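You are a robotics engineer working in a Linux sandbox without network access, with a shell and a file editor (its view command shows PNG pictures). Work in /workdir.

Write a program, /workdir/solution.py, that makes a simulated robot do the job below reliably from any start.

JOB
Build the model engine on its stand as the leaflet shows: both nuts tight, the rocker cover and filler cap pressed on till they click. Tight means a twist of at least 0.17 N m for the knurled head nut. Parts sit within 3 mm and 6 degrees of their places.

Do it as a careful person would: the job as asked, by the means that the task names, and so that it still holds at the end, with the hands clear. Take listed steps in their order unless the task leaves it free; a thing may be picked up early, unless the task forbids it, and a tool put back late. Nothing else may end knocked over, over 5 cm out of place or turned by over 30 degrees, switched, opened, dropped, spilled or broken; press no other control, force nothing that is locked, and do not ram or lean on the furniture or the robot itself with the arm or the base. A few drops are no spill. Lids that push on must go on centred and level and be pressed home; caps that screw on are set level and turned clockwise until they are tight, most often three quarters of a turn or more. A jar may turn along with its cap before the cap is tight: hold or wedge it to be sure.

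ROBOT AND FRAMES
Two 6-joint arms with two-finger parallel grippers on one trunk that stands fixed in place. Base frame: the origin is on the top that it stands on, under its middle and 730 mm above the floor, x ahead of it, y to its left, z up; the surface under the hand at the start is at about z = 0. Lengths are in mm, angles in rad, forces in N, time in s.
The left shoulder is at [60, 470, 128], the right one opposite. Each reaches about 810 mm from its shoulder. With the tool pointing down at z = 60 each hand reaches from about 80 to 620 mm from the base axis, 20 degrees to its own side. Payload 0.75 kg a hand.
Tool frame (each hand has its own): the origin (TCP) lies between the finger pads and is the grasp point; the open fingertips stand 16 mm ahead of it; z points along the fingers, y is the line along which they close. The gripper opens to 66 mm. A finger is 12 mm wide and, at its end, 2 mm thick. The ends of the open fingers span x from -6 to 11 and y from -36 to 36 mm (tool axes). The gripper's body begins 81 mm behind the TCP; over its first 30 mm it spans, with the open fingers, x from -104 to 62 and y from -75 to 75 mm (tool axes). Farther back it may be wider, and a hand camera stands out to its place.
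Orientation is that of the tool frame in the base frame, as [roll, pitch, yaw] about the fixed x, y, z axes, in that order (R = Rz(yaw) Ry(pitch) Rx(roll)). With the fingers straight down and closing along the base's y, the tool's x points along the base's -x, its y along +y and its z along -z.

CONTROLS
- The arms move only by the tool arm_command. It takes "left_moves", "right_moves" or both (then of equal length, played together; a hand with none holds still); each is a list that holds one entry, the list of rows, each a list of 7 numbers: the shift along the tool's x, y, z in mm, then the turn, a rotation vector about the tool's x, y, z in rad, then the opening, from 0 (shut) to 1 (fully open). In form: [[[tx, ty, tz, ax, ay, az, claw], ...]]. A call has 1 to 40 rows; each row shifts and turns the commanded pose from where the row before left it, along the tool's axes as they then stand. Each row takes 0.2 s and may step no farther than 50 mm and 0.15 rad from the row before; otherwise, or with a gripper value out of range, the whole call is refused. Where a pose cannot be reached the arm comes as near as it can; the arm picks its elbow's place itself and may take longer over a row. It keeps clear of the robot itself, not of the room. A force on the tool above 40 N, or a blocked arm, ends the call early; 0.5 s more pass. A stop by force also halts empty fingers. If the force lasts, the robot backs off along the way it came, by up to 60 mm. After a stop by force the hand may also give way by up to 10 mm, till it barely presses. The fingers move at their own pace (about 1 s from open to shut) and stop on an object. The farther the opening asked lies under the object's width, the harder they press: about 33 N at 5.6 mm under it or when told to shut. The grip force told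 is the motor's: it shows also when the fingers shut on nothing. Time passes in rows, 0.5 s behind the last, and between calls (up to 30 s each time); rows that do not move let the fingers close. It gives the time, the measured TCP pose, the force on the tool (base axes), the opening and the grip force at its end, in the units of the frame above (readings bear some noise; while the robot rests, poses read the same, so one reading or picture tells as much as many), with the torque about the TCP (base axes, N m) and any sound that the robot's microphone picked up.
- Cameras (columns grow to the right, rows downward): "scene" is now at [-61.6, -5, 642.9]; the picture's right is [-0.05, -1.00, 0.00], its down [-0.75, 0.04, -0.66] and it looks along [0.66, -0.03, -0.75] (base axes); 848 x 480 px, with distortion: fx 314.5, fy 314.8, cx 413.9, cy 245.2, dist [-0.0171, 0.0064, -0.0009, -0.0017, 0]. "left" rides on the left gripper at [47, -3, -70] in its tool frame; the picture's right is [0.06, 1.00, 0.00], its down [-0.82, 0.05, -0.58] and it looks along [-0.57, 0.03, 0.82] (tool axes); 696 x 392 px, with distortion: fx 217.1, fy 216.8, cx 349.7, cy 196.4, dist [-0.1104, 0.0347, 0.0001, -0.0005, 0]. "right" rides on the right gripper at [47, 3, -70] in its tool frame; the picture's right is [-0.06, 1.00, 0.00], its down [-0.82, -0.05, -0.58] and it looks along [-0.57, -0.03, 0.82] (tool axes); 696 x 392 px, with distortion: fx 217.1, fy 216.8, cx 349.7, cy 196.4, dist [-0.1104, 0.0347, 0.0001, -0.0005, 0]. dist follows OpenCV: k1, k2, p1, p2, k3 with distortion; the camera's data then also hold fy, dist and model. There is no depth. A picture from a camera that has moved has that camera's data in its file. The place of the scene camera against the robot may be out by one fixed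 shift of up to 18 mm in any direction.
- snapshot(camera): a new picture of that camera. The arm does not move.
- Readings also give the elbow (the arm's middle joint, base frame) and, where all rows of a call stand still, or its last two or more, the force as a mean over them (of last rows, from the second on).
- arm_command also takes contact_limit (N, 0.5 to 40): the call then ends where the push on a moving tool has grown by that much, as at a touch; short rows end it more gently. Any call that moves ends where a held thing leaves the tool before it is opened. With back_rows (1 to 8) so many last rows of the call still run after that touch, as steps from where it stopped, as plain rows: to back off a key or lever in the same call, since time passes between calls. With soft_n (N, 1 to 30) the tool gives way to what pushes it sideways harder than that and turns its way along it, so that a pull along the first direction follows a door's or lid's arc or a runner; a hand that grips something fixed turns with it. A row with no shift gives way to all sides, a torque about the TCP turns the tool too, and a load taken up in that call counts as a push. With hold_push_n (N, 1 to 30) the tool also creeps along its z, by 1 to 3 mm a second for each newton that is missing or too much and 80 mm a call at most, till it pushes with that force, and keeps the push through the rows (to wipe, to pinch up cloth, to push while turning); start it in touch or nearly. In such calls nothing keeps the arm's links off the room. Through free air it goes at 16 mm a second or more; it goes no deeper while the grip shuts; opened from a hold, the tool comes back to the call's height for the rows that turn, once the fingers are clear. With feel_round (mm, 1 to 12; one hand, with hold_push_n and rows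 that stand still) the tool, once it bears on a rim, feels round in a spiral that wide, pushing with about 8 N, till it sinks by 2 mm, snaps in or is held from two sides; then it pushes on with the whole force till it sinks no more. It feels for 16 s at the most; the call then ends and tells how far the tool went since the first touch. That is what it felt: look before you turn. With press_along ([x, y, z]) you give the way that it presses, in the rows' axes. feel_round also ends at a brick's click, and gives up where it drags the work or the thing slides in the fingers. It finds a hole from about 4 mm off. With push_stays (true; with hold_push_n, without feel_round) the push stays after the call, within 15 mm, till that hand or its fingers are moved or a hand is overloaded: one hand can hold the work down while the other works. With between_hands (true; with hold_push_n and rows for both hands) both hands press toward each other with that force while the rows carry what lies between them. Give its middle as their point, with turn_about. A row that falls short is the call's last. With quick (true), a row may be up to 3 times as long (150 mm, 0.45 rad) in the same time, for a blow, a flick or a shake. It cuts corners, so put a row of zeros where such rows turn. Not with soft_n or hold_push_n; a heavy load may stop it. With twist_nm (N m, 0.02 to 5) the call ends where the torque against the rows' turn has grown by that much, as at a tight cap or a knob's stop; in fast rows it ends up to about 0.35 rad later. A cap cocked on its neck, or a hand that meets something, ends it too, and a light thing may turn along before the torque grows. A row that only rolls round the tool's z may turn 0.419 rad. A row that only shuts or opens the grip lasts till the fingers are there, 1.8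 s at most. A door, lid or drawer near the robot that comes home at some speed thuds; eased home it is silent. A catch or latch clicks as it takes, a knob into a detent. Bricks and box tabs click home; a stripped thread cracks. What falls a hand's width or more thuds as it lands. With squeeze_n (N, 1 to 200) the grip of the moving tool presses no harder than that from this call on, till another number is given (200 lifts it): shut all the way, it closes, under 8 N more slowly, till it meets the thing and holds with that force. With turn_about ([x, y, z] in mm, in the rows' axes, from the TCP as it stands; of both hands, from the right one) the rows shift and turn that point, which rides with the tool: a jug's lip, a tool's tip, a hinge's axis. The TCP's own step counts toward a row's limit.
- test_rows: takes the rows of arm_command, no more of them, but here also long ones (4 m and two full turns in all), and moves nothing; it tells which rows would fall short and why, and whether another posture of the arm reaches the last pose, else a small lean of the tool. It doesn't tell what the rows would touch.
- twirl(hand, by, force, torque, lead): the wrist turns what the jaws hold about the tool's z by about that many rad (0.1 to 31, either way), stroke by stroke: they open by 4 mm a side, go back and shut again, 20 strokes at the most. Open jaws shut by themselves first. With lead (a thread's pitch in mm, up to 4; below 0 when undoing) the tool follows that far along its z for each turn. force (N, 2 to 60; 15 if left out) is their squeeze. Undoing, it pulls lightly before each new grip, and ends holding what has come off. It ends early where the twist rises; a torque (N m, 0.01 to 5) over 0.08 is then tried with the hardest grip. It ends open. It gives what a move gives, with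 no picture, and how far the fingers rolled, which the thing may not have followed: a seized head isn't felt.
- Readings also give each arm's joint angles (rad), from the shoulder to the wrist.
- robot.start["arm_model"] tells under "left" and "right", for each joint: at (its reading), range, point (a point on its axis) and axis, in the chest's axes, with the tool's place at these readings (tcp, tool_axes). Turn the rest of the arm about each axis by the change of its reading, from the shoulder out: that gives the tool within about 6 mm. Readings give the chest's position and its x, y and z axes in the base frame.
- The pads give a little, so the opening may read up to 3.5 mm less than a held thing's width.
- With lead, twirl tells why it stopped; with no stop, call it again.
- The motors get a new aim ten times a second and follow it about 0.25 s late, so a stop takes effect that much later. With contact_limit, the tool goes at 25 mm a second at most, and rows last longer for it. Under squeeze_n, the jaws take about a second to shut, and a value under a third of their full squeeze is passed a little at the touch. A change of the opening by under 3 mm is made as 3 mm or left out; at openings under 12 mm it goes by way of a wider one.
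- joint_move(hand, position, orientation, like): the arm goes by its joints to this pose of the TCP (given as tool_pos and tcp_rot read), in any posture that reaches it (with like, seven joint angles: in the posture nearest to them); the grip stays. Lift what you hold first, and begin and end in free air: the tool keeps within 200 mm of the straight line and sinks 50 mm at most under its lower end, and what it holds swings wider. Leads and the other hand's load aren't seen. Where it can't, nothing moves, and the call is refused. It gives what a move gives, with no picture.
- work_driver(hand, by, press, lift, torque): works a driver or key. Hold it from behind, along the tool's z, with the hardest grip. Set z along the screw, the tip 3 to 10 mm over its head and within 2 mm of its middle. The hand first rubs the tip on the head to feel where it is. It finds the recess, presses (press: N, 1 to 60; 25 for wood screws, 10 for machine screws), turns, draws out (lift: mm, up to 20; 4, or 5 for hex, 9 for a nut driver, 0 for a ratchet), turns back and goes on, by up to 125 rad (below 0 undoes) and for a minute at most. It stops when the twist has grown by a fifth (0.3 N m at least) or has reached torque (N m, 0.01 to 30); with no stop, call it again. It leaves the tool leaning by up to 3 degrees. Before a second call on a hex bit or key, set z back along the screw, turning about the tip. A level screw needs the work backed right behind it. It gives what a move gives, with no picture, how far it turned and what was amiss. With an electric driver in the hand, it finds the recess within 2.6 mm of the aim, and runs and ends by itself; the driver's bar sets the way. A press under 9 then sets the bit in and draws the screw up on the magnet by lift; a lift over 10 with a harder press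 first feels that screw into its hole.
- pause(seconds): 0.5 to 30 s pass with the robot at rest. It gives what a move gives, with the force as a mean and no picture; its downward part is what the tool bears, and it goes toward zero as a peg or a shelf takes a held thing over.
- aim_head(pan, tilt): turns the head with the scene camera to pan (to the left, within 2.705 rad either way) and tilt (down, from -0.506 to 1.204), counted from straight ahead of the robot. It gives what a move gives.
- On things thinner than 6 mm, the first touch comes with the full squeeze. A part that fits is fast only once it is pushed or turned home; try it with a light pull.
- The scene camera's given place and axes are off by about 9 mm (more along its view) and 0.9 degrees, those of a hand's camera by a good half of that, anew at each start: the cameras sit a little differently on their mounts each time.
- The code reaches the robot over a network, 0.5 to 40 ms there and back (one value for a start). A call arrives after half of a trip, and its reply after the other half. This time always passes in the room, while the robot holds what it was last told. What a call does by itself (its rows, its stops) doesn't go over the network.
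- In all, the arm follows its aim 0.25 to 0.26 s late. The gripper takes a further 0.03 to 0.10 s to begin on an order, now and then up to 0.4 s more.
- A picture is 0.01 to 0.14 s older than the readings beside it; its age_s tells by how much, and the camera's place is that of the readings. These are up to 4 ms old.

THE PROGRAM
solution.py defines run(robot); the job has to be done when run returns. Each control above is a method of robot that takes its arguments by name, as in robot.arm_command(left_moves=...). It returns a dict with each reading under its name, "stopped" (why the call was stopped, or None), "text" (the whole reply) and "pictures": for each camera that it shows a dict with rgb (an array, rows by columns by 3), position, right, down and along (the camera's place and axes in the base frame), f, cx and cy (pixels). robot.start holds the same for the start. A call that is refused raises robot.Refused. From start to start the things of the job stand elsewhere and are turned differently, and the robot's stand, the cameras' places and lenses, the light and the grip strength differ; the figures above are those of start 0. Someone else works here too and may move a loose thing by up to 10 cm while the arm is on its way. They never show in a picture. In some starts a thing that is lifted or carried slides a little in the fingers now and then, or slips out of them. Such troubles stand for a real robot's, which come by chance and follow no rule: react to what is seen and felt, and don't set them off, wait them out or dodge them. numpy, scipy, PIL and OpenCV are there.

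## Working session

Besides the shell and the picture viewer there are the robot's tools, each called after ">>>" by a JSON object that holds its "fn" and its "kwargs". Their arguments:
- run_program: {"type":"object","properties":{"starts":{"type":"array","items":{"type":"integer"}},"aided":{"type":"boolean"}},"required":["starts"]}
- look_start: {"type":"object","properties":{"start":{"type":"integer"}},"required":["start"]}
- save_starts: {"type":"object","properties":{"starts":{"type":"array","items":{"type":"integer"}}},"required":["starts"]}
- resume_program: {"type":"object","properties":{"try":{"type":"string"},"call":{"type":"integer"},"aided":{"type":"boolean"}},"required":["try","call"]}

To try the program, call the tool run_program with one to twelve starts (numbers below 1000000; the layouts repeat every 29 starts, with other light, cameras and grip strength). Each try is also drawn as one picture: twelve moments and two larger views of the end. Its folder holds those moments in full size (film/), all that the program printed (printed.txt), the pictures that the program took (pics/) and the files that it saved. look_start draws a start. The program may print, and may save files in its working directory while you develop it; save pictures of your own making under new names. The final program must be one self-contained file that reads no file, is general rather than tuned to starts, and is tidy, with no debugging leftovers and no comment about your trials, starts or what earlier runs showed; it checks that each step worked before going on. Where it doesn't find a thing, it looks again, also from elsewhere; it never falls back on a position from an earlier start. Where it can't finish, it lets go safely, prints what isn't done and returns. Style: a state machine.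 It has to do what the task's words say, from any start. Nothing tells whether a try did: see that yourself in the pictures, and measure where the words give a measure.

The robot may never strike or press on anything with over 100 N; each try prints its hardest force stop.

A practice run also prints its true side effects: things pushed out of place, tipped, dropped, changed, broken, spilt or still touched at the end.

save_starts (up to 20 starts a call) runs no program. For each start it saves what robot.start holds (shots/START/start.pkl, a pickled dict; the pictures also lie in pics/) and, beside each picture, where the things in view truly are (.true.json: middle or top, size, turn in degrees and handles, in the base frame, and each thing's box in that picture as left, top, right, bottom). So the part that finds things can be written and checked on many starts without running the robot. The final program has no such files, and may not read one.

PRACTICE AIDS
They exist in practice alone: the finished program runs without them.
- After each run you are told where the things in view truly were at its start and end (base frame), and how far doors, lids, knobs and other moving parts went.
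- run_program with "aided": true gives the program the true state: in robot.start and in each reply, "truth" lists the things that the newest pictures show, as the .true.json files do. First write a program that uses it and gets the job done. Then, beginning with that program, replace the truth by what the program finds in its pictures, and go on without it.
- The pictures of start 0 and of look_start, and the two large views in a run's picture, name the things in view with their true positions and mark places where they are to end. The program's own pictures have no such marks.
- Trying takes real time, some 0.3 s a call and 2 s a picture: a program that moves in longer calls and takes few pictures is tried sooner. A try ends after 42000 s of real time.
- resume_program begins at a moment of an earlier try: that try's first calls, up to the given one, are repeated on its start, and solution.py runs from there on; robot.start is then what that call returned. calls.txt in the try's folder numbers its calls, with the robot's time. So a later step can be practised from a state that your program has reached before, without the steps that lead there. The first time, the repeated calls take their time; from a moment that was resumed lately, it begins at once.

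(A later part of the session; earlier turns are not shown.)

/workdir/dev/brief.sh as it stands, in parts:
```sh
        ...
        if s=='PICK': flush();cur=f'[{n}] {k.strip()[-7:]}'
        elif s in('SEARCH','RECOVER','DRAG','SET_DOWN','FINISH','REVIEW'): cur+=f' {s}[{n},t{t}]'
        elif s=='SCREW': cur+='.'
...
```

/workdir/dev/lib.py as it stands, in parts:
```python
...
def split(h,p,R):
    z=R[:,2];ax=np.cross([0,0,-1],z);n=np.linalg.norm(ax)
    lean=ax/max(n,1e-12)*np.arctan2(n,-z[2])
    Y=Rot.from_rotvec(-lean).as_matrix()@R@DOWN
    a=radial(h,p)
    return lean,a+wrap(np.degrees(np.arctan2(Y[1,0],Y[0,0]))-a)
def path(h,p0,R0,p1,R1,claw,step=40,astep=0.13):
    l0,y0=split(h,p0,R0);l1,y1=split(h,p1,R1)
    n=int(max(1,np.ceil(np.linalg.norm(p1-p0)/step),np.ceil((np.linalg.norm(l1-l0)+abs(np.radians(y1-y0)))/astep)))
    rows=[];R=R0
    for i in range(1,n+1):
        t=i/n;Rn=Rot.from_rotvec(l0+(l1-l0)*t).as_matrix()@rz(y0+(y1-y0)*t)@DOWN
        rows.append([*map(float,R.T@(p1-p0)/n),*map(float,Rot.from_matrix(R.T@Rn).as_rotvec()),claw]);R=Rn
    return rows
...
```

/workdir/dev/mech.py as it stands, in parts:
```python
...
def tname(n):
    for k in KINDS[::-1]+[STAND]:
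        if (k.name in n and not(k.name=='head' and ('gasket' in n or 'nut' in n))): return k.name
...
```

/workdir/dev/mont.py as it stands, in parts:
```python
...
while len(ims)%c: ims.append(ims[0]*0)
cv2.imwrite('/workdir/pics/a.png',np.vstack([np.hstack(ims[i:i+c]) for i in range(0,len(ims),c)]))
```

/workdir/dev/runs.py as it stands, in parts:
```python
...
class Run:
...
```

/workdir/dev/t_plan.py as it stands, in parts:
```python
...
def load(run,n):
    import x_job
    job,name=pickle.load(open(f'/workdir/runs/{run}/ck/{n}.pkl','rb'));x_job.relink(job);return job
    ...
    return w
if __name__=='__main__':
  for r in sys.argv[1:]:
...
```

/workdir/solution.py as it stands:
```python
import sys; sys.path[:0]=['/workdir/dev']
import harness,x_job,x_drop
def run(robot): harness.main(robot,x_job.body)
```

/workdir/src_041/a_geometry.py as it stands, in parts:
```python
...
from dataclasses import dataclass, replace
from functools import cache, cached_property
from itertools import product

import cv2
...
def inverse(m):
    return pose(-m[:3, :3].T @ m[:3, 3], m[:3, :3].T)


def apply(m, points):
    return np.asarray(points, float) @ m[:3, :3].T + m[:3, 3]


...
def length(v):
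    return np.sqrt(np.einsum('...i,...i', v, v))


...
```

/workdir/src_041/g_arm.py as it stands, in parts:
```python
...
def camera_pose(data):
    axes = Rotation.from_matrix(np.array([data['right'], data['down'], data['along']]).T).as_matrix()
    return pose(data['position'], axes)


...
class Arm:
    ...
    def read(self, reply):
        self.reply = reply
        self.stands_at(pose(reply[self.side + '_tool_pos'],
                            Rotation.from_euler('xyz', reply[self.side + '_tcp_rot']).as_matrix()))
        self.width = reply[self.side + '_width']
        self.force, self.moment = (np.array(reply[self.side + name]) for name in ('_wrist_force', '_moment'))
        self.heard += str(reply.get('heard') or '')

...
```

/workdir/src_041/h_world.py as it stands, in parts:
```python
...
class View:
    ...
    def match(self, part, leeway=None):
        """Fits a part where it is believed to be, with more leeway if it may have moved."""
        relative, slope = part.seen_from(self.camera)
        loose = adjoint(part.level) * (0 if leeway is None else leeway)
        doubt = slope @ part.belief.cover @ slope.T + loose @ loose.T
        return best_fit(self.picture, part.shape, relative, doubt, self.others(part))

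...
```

```bash
cd /workdir && f() { grep -v "\] look\|sink \|align \|seated" runs/$1/log.txt | grep -A$3 "$2" | sed 's/  */ /g; s/\.0,/,/g; s/\.0\]/]/g; s/real=[0-9]* //' | head -$4 | cut -c1-190; echo; }; f 042_start148 "DROP piston row 11" 9 10; f 042_start171 "DROP nut row 3" 22 23; f 042_start167 "DROP gasket" 10 11
```

```text
DROP piston row 11/15 at [338. -25. 150.]
Setback: test drop
== [389] t=595 RECOVER piston me [335.7 -25.6 136.1] z124.1 y-9.3 T0.2 | true [309, -25, 82] [70, 94] y175.0 T1
 share 0.32
 share 0.26
 share 0.54
== [400] t=611 PUSH piston me [329.9 -27.4 109. ] z97.0 y-9.3 T4.6 | true [309, -25, 82] [70, 94] y175.0 T1
Setback: no finger can reach into the bore
SKIP piston no finger can reach into the bore
== [401] t=613 CHOOSE piston 

DROP nut row 3/8 at [332. -3. 171.]
Setback: test drop
== [976] t=1344 RECOVER nut me [330.9 3.1 156.8] z149.8 y-10.4 T0.3 | true [247, 2, 51] [43, 58] y-48.0 T1
== [981] t=1350 SEARCH nut me [331.3 3.1 157. ] z150.0 y-10.4 T0.3 | true [247, 2, 51] [43, 58] y-48.0 T1
 inspect [363.7 111.6 14.1]
 sight [('nut', 90, 0.36), ('nut', 90, 0.26)]
 sight [('nut', 90, 0.46), ('nut', 90, 0.45), ('nut', 90, 0.36), ('nut', 90, 0.22)]
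 ADOPT nut 0.46 True me [366.5 111.8 22.2] z22.2 y88.0 T89.8 | true [296, 32, 20] [5, 35] y95.0 T90
 inspect [515.6 163.9 13.9]
 inspect [413.7 117.7 14. ]
 sight [('nut', 90, 0.17), ('nut', 90, 0.12), ('nut', 90, 0.12), ('nut', 90, 0.12)]
 sight [('nut', 90, 0.17), ('nut', 90, 0.14), ('nut', 90, 0.13), ('nut', 90, 0.1)]
 sight [('nut', 90, 0.16), ('nut', 90, 0.15), ('nut', 90, 0.15), ('nut', 90, 0.14)]
 inspect [409.6 173.7 14. ]
 sight [('nut', 90, 0.2), ('nut', 180, 0.17), ('nut', 90, 0.15), ('nut', 90, 0.15)]
 sight [('nut', 0, 0.19), ('nut', 180, 0.17), ('nut', 90, 0.14), ('nut', 180, 0.14)]
 sight [('nut', 0, 0.17), ('nut', 0, 0.17), ('nut', 180, 0.15), ('nut', 90, 0.15)]
 inspect [431.6 137.7 14. ]
 sight [('nut', 90, 0.17), ('nut', 90, 0.16), ('nut', 90, 0.16), ('nut', 90, 0.14)]
 sight [('nut', 90, 0.15), ('nut', 90, 0.13), ('nut', 90, 0.12), ('nut', 90, 0.12)]
 sight [('nut', 90, 0.13), ('nut', 90, 0.13), ('nut', 90, 0.12), ('nut', 90, 0.11)]
 inspect [439.7 113.7 14. ]
 sight [('nut', 90, 0.22), ('nut', 90, 0.22), ('nut', 90, 0.21), ('nut', 90, 0.18)]

DROP gasket row 9/14 at [300. -32. 167.]
Setback: test drop
== [885] t=1112 RECOVER gasket me [292.7 -32.4 156.3] z155.6 y151.9 T1.3 | true [373, 158, 57] [49, 65] y-89.0 T6
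== [890] t=1118 SEARCH gasket me [292.5 -31.5 154.9] z154.2 y151.9 T1.4 | true [373, 158, 57] [49, 65] y-89.0 T6
 ADOPT gasket 0.85 True me [332.8 51.5 18.6] z17.9 y139.8 T0.1 | true [344, 55, 10] [9, 11] y-40.0 T0
LIES gasket found [344, 55, 10] rel[ 19. 115.] T0
== [893] t=1122 CHOOSE gasket me [332.8 51.5 18.6] z17.9 y139.8 T0.1 | true [344, 55, 10] [9, 11] y-40.0 T0
== [901] t=1122 PICK gasket me [332.8 51.5 18.6] z17.9 y139.8 T0.1 | true [344, 55, 10] [9, 11] y-40.0 T0
 move gasket left cost 1.4 mounts True lean [10, 10] goal [280.9 -43.8 106.8] T0
Setback: the fingers did not close on the gasket
SKIP gasket the fingers did not close on the gasket
```

```bash
cd /workdir && cat dev/runs.py dev/t_insp.py && sed -n 1,25p dev/t_plan.py && python3 -c "
import sys;sys.path[:0]=['dev','src']
from runs import *
R=Run('042_start171');print([c[4][1] for c in R.calls if c[1]=='snapshot'][5])"; grep -n "def tpose" -A12 dev/mech.py
```

```text
import glob,pickle,json,cv2,numpy as np,os
def rundir(r): return f'/workdir/runs/{r}' if os.path.isdir(f'/workdir/runs/{r}') else sorted(glob.glob(f'/workdir/runs/{r}*'))[-1]
class Run:
    def __init__(s,r):
        s.d=rundir(r);s.calls,s.views=pickle.load(open(s.d+'/rec.pkl','rb'));s.by={c[0]:c for c in s.calls}
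        fs=sorted(glob.glob(s.d+'/pics/*.png'),key=lambda f:int(os.path.basename(f).split('_')[0]));sn=[c[0] for c in s.calls if c[1]=='snapshot'];s.files=dict(zip(sn,fs[len(fs)-len(sn):]))
    def pic(s,n):
        d=json.load(open(s.files[n][:-3]+'json'));d['rgb']=cv2.imread(s.files[n])[...,::-1].copy();return d
# t_insp.py RUN CK x y calls... : replay the judging of an inspection
from t_lie import *
run,ck,x,y,*calls=sys.argv[1:];R,job,F=views(run,int(ck),list(map(int,calls)));place=np.array([float(x),float(y),14]);G=[];S=job.scout
kinds=[k for k in KINDS if k.name=='piston'] if len(S.sought())>3 else S.sought()
for i,f in enumerate(F):
    t0=time.time();spots=[s for _,s in f.spots(20) if length(s-place)<35];spot=next((s for s in spots if length(s-place)<25),spots[0] if spots else place)
    G+=distinct(f.sight_near(kinds,spot))[:5];G=ranked([agreed(F[:i+1],g) for g in G]) if i else best_first(G)
    print(spot,[(g.kind.name,round(tilt_of(g.world)/DEG),round(bearing(g.world[:3,2])/DEG),g.middle.round(),round(float(g.merit),2)) for g in G[:4]],round(time.time()-t0,1))
from col import *
from m_job import *
import json
def may_go(s,T):
    W=apply(T,hand_points(66))-s.linkage.shoulder*Y;W[:,1]=abs(W[:,1])
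    return min(length(np.maximum(W-(114,40,43),0)).min()-59.6,np.hypot(np.maximum(length(W[:,:2]-(38,0))-52,0),np.maximum(W[:,2]-128,0)).min()-12)>4
Arm.may_go=may_go
def load(run,n):
    import x_job
    job,name=pickle.load(open(f'/workdir/runs/{run}/ck/{n}.pkl','rb'));x_job.relink(job);return job
def true_world(s):
    st=pickle.load(open(f'shots/{s}/start.pkl','rb'));T={}
    class F: start=st
    for c in('scene','left','right'):
        try: T.update({(t['name'],tuple(t['centre'])):t for t in json.load(open(f'shots/{s}/pics/000_{c}.true.json'))['things']})
        except FileNotFoundError: pass
    w=World(F)
    for a in w.arms: a.stands_at(PARKED[a.side])
    g=tpose([t for t in T.values() if tname(t['name'])=='gasket'][0]);w.board.local=pose(g[:3,3]*(1,1,0),g[:3,:3])@spin(90*DEG)@pose((-30,-212,0));w.leaflet.put(w.board,pose((178,0,0)),spread(1,1))
    for t in T.values():
        k=tname(t['name'])
        if not k: continue
        p=next(p for p in [w.stand]+w.parts if p.name==k and not p.found);P=tpose(t)
        if t['tilt']>(.5 if k=='stand' else 3):
            out,_=w.edge_near(np.array(t['centre']));A=rot(t['tilt']*DEG*cross(Z,out))@rot(t['yaw']*DEG*Z);P=pose(t['centre'],A)@pose(-p.kind.height/2*Z)
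{'name': 'model engine block', 'centre': [463.0, 96.0, 30.0], 'size': [130.0, 52.0, 42.0], 'yaw': 86.0, 'tilt': 0, 'foot_top_z': [9.0, 51.0]}
10:def tpose(t):
11-    k=tname(t['name']);c=t['centre'];T=pose([c[0],c[1],t['foot_top_z'][0]],rot(t['yaw']*DEG*Z))
12-    return T@pose(8*X) if k=='stand' else T@pose(-3.5*Y) if k=='head' else T
13-class Mech:
14-    def __init__(s,robot):
15-        s.robot=robot;s.w=w=World(robot);s.i=0
16-        for a in w.arms: a.take_aim(a.linkage.angles(PARK[a.side]))
17-        robot.aim_head(pan=0,tilt=1.0);d=robot.snapshot(camera='scene')['pictures']['scene'];w.scene.put(GROUND,camera_pose(d),spread((7,7,11),.7))
18-        for t in robot.truth:
19-            k=tname(t['name'])
20-            if not k: continue
21-            p=next(p for p in [w.stand]+w.parts if p.name==k and not p.found);p.put(GROUND,tpose(t),spread((2,2,.4),(.2,.2,1.5)));p.found=True
22-        g=w.named('gasket').world;w.board.put(GROUND,pose(g[:3,3]*(1,1,0),g[:3,:3])@spin(90*DEG)@pose((-30,-212,0)),spread((3,3,.1),(.01,.01,1)))
```

```bash
cd /workdir && cat > dev/falls.py <<'E'
# cases of dropped parts: falls(run) -> list of dict(kind, ck, truth, snaps sorted by nearness); CLI: falls.py RUN:kind[:i] ... -> pics/a.png
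from t_plan import *
from runs import *
import re
def falls(run):
    R=Run(run);L=open(R.d+'/log.txt').read().split('\n');out=[]
    for i,l in enumerate(L):
        if not l.startswith('DROP'): continue
        kind=re.match(r'DROP (.*) row',l)[1];st=[(int(m[1]),m[2]) for m in (re.match(r'== \[(\d+)\] t=\d+ real=\d+ (\w+) '+kind,x) for x in L[i:next((j for j in range(i+1,len(L)) if L[j].startswith(('DROP','SKIP')) or ' CHECK ' in L[j]),len(L))]) if m]
        ck=next((n for n,s in st if s=='SEARCH'),None)
        if ck is None: continue
        end=next((n for n,s in st if n>ck and s in('INSERT','SET_DOWN')),st[-1][0]);end=min([end]+[n+8 for n,s in st if n>ck and s=='PICK'])
        before=[t['centre'] for c in R.calls if c[0]<ck for t in c[4] or [] if tname(t['name'])==kind and t['centre'][2]<90];snaps=[]
        for c in R.calls:
            if ck<c[0]<=end and c[1]=='snapshot':
                for t in c[4] or []:
                    if tname(t['name'])==kind and (kind not in('piston','nut') or length(np.array(before)-t['centre']).min()>4):
                        d=json.load(open(R.files[c[0]][:-3]+'json'));p=apply(inverse(camera_pose(d)),np.array(t['centre'],float));u=p[:2]/p[2]*d['f']+(d['cx'],d['cy'])
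                        snaps.append((length(p)*(1+abs(u[0]-348)/500+abs(u[1]-130)/200),c[0],u,d['f']/p[2],t,c[2]['camera']))
        if snaps: out.append(dict(R=R,run=os.path.basename(R.d),kind=kind,ck=ck,snaps=sorted(snaps,key=lambda s:s[0])))
    return out
def case(a):
    r,k,*i=a.split(':');return [c for c in falls(r if '_' in r else '042_start'+r) if k in c['kind']][int(i[0]) if i else 0]
if __name__=='__main__':
    ims=[]
    for a in sys.argv[1:]:
        c=case(a);_,n,u,s,t,cam=c['snaps'][0];h=int(np.clip(s*(max(t['size'])*.6+25),40,200));im=cv2.getRectSubPix(cv2.imread(c['R'].files[n]),(2*h,2*h),tuple(map(float,u)));im=cv2.resize(im,(260,260),interpolation=cv2.INTER_CUBIC)
        cv2.putText(im,f"{a} {n}{cam[0]} T{t['tilt']}",(4,14),0,.5,(0,255,255),1);ims.append(im)
    while len(ims)%5: ims.append(ims[0]*0)
    cv2.imwrite('/workdir/pics/a.png',np.vstack([np.hstack(ims[i:i+5]) for i in range(0,len(ims),5)]))
E
OMP_NUM_THREADS=1 python3 dev/falls.py 148:rad 152:rad 153:rad 158:rad 159:rad 163:rad 165:rad 167:rad 168:rad 170:rad 152:cover 160:cover 167:cover 165:head 163:head 170:block 158:gasket 160:gasket 171:gasket 159:clean
```

```text
Traceback (most recent call last):
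  File "/workdir/dev/falls.py", line 27, in <module>
    c=case(a);_,n,u,s,t,cam=c['snaps'][0];h=int(np.clip(s*(max(t['size'])*.6+25),40,200));im=cv2.getRectSubPix(cv2.imread(c['R'].files[n]),(2*h,2*h),tuple(map(float,u)));im=cv2.resize(im,(260,260),interpolation=cv2.INTER_CUBIC)
  File "/workdir/dev/falls.py", line 23, in case
    r,k,*i=a.split(':');return [c for c in falls(r if '_' in r else '042_start'+r) if k in c['kind']][int(i[0]) if i else 0]
                               ~~~~~~~~~~~~~~~~~~~~~~~~~~~~~~~~~~~~~~~~~~~~~~~~~~~~~~~~~~~~~~~~~~~~~~^^^^^^^^^^^^^^^^^^^^^^^
IndexError: list index out of range
```

View /workdir/pics/a.png

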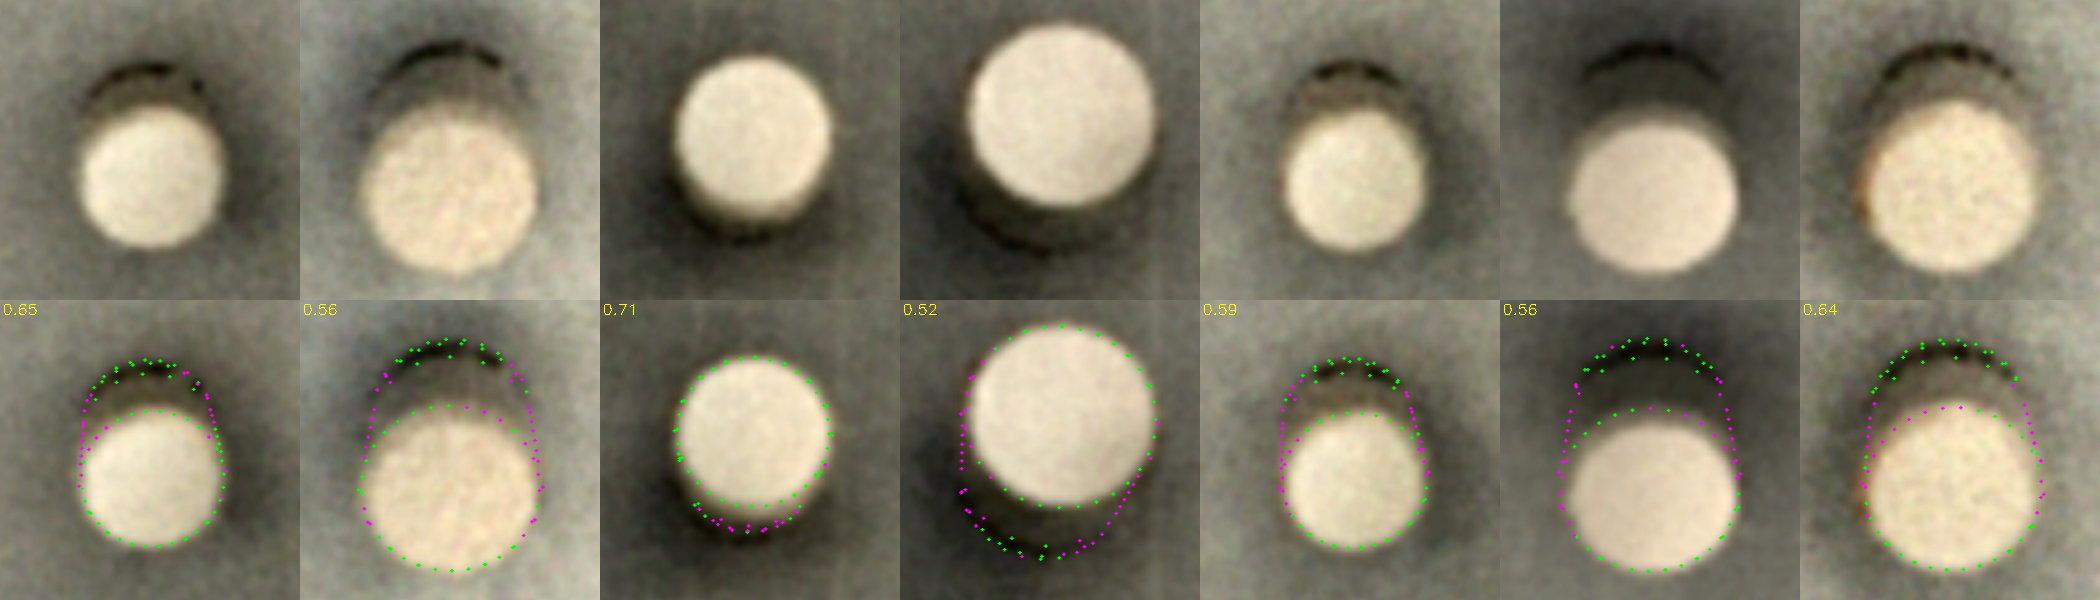

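```bash
cd /workdir && python3 - <<'E'
s=open('dev/falls.py').read()
s=s.replace("        c=case(a);_,n","        try: c=case(a)\n        except IndexError: print('no',a);continue\n        _,n")
s=s.replace("def falls(run):","from functools import cache\n@cache\ndef falls(run):")
open('dev/falls.py','w').write(s)
E
OMP_NUM_THREADS=1 python3 dev/falls.py 148:rad 152:rad 153:rad 158:rad 159:rad 163:rad 165:rad 167:rad 168:rad 170:rad 152:cover 160:cover 167:cover 165:head 163:head 170:block 158:gasket 160:gasket 171:gasket 159:clean
```

```text
no 148:rad
no 152:rad
no 153:rad
no 158:rad
no 159:rad
no 163:rad
no 165:rad
no 167:rad
no 168:rad
no 167:cover
no 165:head
no 170:block
no 159:clean
```

View /workdir/pics/a.png

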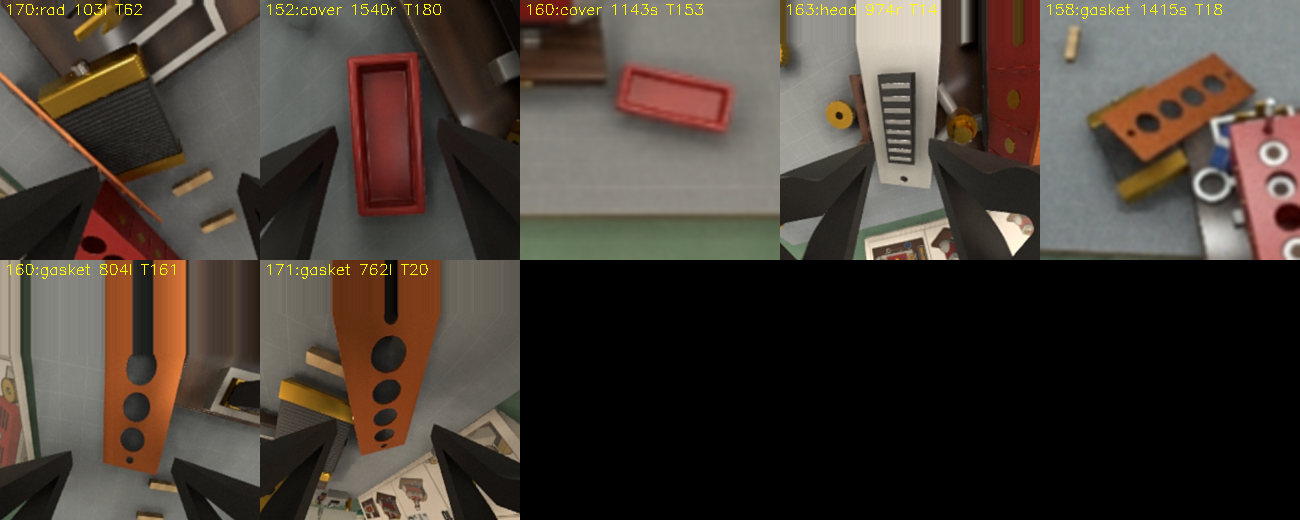

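```bash
cd /workdir && python3 - <<'E'
import re
s=open('dev/falls.py').read()
i=s.index("        end=next(");j=s.index("\n",i)
s=s[:i]+"        end=next((int(m[1])+6 for m in (re.match(r'== \\[(\\d+)\\] t=\\d+ real=\\d+ PICK',x) for x in L[i:]) if m),99999)"+s[j:]
open('dev/falls.py','w').write(s)
E
OMP_NUM_THREADS=1 python3 dev/falls.py 148:rad 152:rad 153:rad 158:rad 159:rad 163:rad 165:rad 167:rad 168:rad 167:cover 165:head 170:block 159:clean 148:filter 153:filter 158:filter 160:filter 148:nut 152:nut 168:nut
```

```text
no 159:rad
no 148:nut
no 152:nut
```

View /workdir/pics/a.png

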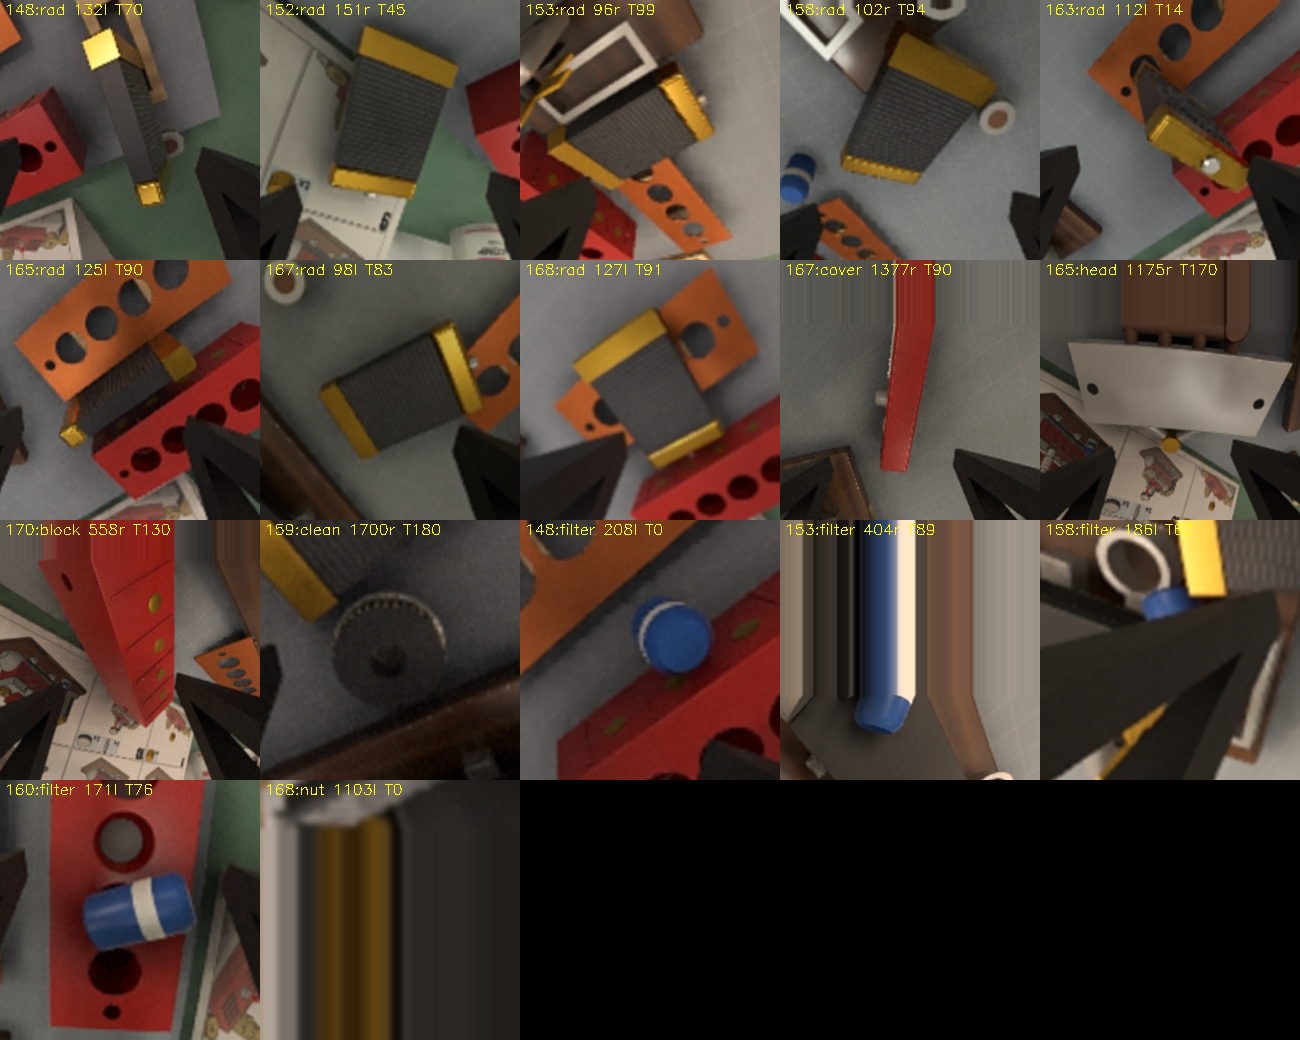

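```bash
cd /workdir && ls && wc -l src/*.py && diff -rq src src_041; cat dev/build.py; cat dev/stub.sh; cat dev/brief.sh
```

```text
dev
pics
runs
shots
solution.py
src
src_023
src_041
start0
   107 src/a_geometry.py
   128 src/b_shape.py
   404 src/c_kit.py
    51 src/d_linkage.py
   166 src/e_belief.py
   189 src/f_picture.py
   212 src/g_arm.py
   158 src/h_world.py
   245 src/i_finding.py
   358 src/j_plan.py
   195 src/k_scout.py
   421 src/l_handling.py
   188 src/m_job.py
  2822 total
Files src/__pycache__/l_handling.cpython-313.pyc and src_041/__pycache__/l_handling.cpython-313.pyc differ
# build.py [debug] : concatenates the modules into /workdir/solution.py (or argv[2])
import glob,re,sys,ast
debug=len(sys.argv)>1 and sys.argv[1]=='debug';parts=[]
for f in sorted(glob.glob('/workdir/src/?_*.py')):
    L=[l for l in open(f).read().split('\n') if not re.match(r'from [a-z]_\w+ import \*',l) and (debug or not l.endswith('# DEBUG'))]
    parts.append('\n'.join(L).strip('\n'))
s='\n\n\n'.join(parts)+'\n';out=sys.argv[2] if len(sys.argv)>2 else '/workdir/solution.py';open(out,'w').write(s)
t=ast.parse(s);names=re.findall(r'\w+',s)
defs=[n.name for n in ast.walk(t) if isinstance(n,(ast.FunctionDef,ast.ClassDef))]+[x.id for n in t.body if isinstance(n,ast.Assign) for g in n.targets for x in ast.walk(g) if isinstance(x,ast.Name)]
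print('lines',s.count('\n'),'unused',[d for d in defs if names.count(d)<2 and d!='__init__'],'long',[i+1 for i,l in enumerate(s.split('\n')) if len(l)>120])
import builtins,symtable
g={};exec(compile(s,out,'exec'),g)
def walk(tb):
    for y in tb.get_symbols():
        if y.is_global() and y.is_referenced() and y.get_name() not in g and not hasattr(builtins,y.get_name()): print('UNDEFINED',tb.get_name(),y.get_name())
    for c in tb.get_children(): walk(c)
walk(symtable.symtable(s,out,'exec'))
#!/bin/bash
# stub.sh [RUN CALL] ; env STOP='expr using job,name'
{ echo "import sys; sys.path[:0]=['/workdir/dev']"; echo "import harness,x_job"
[ -n "$STOP" ] && echo "x_job.STOP[0]=lambda job,name: $STOP"
if [ -n "$1" ]; then echo "def run(robot): harness.main(robot,x_job.body,resume=('$1',$2))"; else echo "def run(robot): harness.main(robot,x_job.body)"; fi; } > /workdir/solution.py
#!/bin/bash
# brief.sh RUN : one line per part
python3 - "$1" <<'P'
import sys,re
L=open(f'/workdir/runs/{sys.argv[1]}/log.txt').read().split('\n');out=[];cur='';ns=0
def flush():
    global cur
    if cur: out.append(cur)
    cur=''
for l in L:
    l=re.sub(r' +',' ',l).replace('[ ','[')
    m=re.match(r'== \[(\d+)\] t=(\d+) real=\d+ (\w+) ?(.*?)( me .*)?$',l)
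    if m:
        n,t,s,k=m.group(1,2,3,4)
        if s=='PICK': flush();cur=f'[{n}] {k.strip()[-7:]}'
        elif s in('SEARCH','RECOVER','DRAG','SET_DOWN','FINISH','REVIEW'): cur+=f' {s}[{n},t{t}]'
        elif s=='SCREW': cur+='.'
        continue
    if l.startswith(' move'): m=re.search(r'(left|right) cost (\S+) mounts (\w+) lean (\[.*?\])',l);cur+=f' {m[1][0]}{m[2]} {m[4].replace(" ","")} '
    elif l.startswith(' align'): cur+='a'
    elif l.startswith(' thread'): cur+=' t'+'/'.join(l.split()[1:3])
    elif l.startswith(' rim'): cur+=' RIM'+l.split()[1]+' '
    elif l.startswith(' end'): cur+=l.replace(' 0. ]',']').replace(' -0. ]',']')
    elif l.startswith(' share'): cur+=' |'+l[7:]
    elif l.startswith(' seated'):
        v=[abs(float(x)) for x in l[l.index('[')+1:-1].split()]
        if max(v)>1.5 and not cur.endswith(l[l.index('['):]): cur+=l[l.index('['):]
    elif 'nut miss' in l: cur+=','
    elif l.startswith(' tighten'): cur+=' T'+''.join(l.split()[-4:])
    elif l.startswith(' inspect'): cur+='i'
    elif l.startswith(' ADOPT'): cur+='+'
    elif l.startswith('Setback'): cur+=' !!'+l[9:70]
    elif 'heard' in l: cur+=' '+re.search(r"'heard': '(.*?)'",l)[1].upper()
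    elif 'stopped in' in l: cur+=' STOP'+l.split()[0]+l.split(':')[1][:22]
    elif l.startswith(('END','Traceback','Given','STOPPED','The eng')) or 'Error' in l: flush();out.append(l)
flush();print('\n'.join(out))
P
```

```bash
cd /workdir && cat src/m_job.py
```

```text
from l_handling import *
# ----------------------------------------------------------------------------
# The job, as a state machine: each state does one thing and names the next
# ----------------------------------------------------------------------------


class Job:
    MOST_SETBACKS, MOST_MOVES, MOST_PLACES, MOST_STROKES = 5, 10, 45, 16

    def __init__(self, robot):
        self.robot, self.world = robot, World(robot)
        self.scout = Scout(self.world)
        self.steps = [(kind, seat) for kind in KINDS for seat in kind.seats]
        self.handling, self.trouble = None, ''
        self.setbacks = self.moves = self.drags = self.strokes = 0

    def run(self, state):
        while state:
            try:
                state = state()
            except (Setback, Stopped, self.robot.Refused) as trouble:
                print('Setback:', trouble)
                self.trouble, self.setbacks = str(trouble), self.setbacks + 1
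                if state == self.finish:
                    break
                state = self.recover if self.setbacks <= self.MOST_SETBACKS else self.finish
        if self.steps:
            print(f'Given up ({self.trouble}). Not done:', ', '.join(kind.name for kind, _ in self.steps))
        else:
            print('The engine is built.')

    def give_up(self, trouble):
        self.trouble = trouble
        return self.finish

    def survey(self):
        for arm in self.world.arms:
            arm.take_aim(arm.linkage.angles(PARKED[arm.side]))
        for pan in (0.0, 0.25, -0.25):
            self.scout.survey(pan)
            if self.world.stand.found and self.world.named('radiator').found:
                break
        return self.calibrate if self.world.stand.found else self.give_up('the stand was not found')

    def calibrate(self):
        for arm in self.world.arms:
            if not arm.calibrated:
                park(self.world, arm)
                if self.scout.calibrate(arm) < 4:
                    raise Setback(f'the {arm.side} camera did not see the parts')
                arm.calibrated = True
        return self.search

    def search(self):
        if self.scout.missing(large=True):
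            park(self.world)
            self.scout.survey(0.15 * (self.setbacks % 3 - 1))
        if not self.world.stand.found:
            raise Setback('the stand was not found')
        self.scout.search(self.MOST_PLACES)
        if not self.loose_parts():
            raise Setback(f'no {self.steps[0][0].name} was found')
        return self.choose

    def loose_parts(self):
        return [part for part in self.world.present() if part.kind is self.steps[0][0] and not part.mounted]

    def choose(self):
        if not self.steps:
            return self.finish
        world, (kind, seat), self.handling = self.world, self.steps[0], None
        if not self.loose_parts() or not world.stand.found:
            return self.search
        self.moves += 1
        if self.moves > self.MOST_MOVES:
            return self.give_up(f'the {kind.name} could not be brought to its place')
        move = StandPlanner(world).next_move(0.8 + 0.1 * self.drags) if kind is KINDS[0] else Move()
        if not move.arm:
            place = world.named(kind.host).world @ pose(seat)
            for part in sorted(self.loose_parts(), key=lambda part: (round(tilt_of(part.world)), part.middle[0])):
                move = Planner(world, part, place).next_move()
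                if move.arm:
                    break
            else:
                for part in self.loose_parts():
                    part.found = False
                raise Setback(f'the {kind.name} is out of reach')
        self.handling, self.strokes = Handling(world, move, seat), 0
        return self.pick

    def pick(self):
        handling = self.handling
        if not handling.reach():
            return self.choose if handling.part.found else self.search
        handling.take()
        if handling.kind is STAND:
            return self.drag
        return self.insert if handling.move.mounts else self.set_down

    def drag(self):
        self.drags += 1
        self.handling.drag()
        return self.choose

    def set_down(self):
        self.handling.set_down()
        return self.choose if self.handling.part.found else self.search

    def insert(self):
        self.handling.carry()
        self.handling.insert()
        return self.fasten()

    def fasten(self):
        return {'piston': self.push, 'nut': self.screw}.get(self.handling.kind.name, self.check)

    def push(self):
        if not self.handling.push_piston():
            raise Setback('the piston stuck in its bore')
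        return self.check

    def screw(self):
        self.strokes += 1
        if self.strokes == 1:
            self.handling.face_nut()
        if self.strokes > self.MOST_STROKES:
            return self.give_up('the nut did not get tight')
        return self.tighten if self.handling.stroke(slowly=self.strokes > 5) or self.strokes > 9 else self.screw

    def tighten(self):
        return self.check if self.handling.tighten() else self.screw

    def check(self):
        """Sees that the part sits in its place; one that went home but does not show is sought on the table."""
        handling, part = self.handling, self.handling.part
        part.found = seen = handling.look_at_seat()
        if not seen:
            self.scout.search(5)
            if not part.mounted:
                raise Setback(f'the {part.name} fell off its seat')
        part.found = True
        if (seen and not handling.in_place()) or (part.kind.clicks and not handling.clicked):
            part.hand_to(GROUND)
            part.mounted = False
            raise Setback(f'the {part.name} is not home')
        if not seen:
            print(f'The {part.name} was felt to go home and is not on the table, but does not show on its seat.')
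        self.steps.pop(0)
        self.handling, self.setbacks, self.moves = None, 0, 0
        return self.choose

    def recover(self):
        """Frees the hands after a setback, and takes the job up again where it stands."""
        if not all(arm.calibrated for arm in self.world.arms):
            return self.calibrate if self.world.stand.found else self.survey
        handling = self.handling
        if handling is None:
            return self.search
        arm, part = handling.arm, handling.part
        arm.read(self.robot.pause(seconds=1.0))
        if part.held and part.kind is not STAND and arm.width > part.kind.width - 7:
            handling.get_clear()
            if part.kind.ways == ROUND or (self.setbacks % 2 == 0 and not part.kind.has_holder):
                handling.turn_back()
            return self.insert if handling.move.mounts else self.set_down
        arm.jaws(max(arm.opening, part.kind.width + 8))
        if part.held:
            handling.write_off()
        if part.mounted:
            return self.fasten()
        handling.rise(30)
        return self.choose if part.found else self.search

    def finish(self):
        """Puts down what is still in a hand, and takes the hands clear."""
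        handling = self.handling
        if handling and handling.part.held and handling.kind is STAND:
            handling.release(GROUND, WIDEST)
        elif handling and handling.part.held:
            handling.turn_back()
            handling.set_down()
        if self.world.board.found:
            park(self.world)


def run(robot):
    job = Job(robot)
    job.run(job.survey)
```

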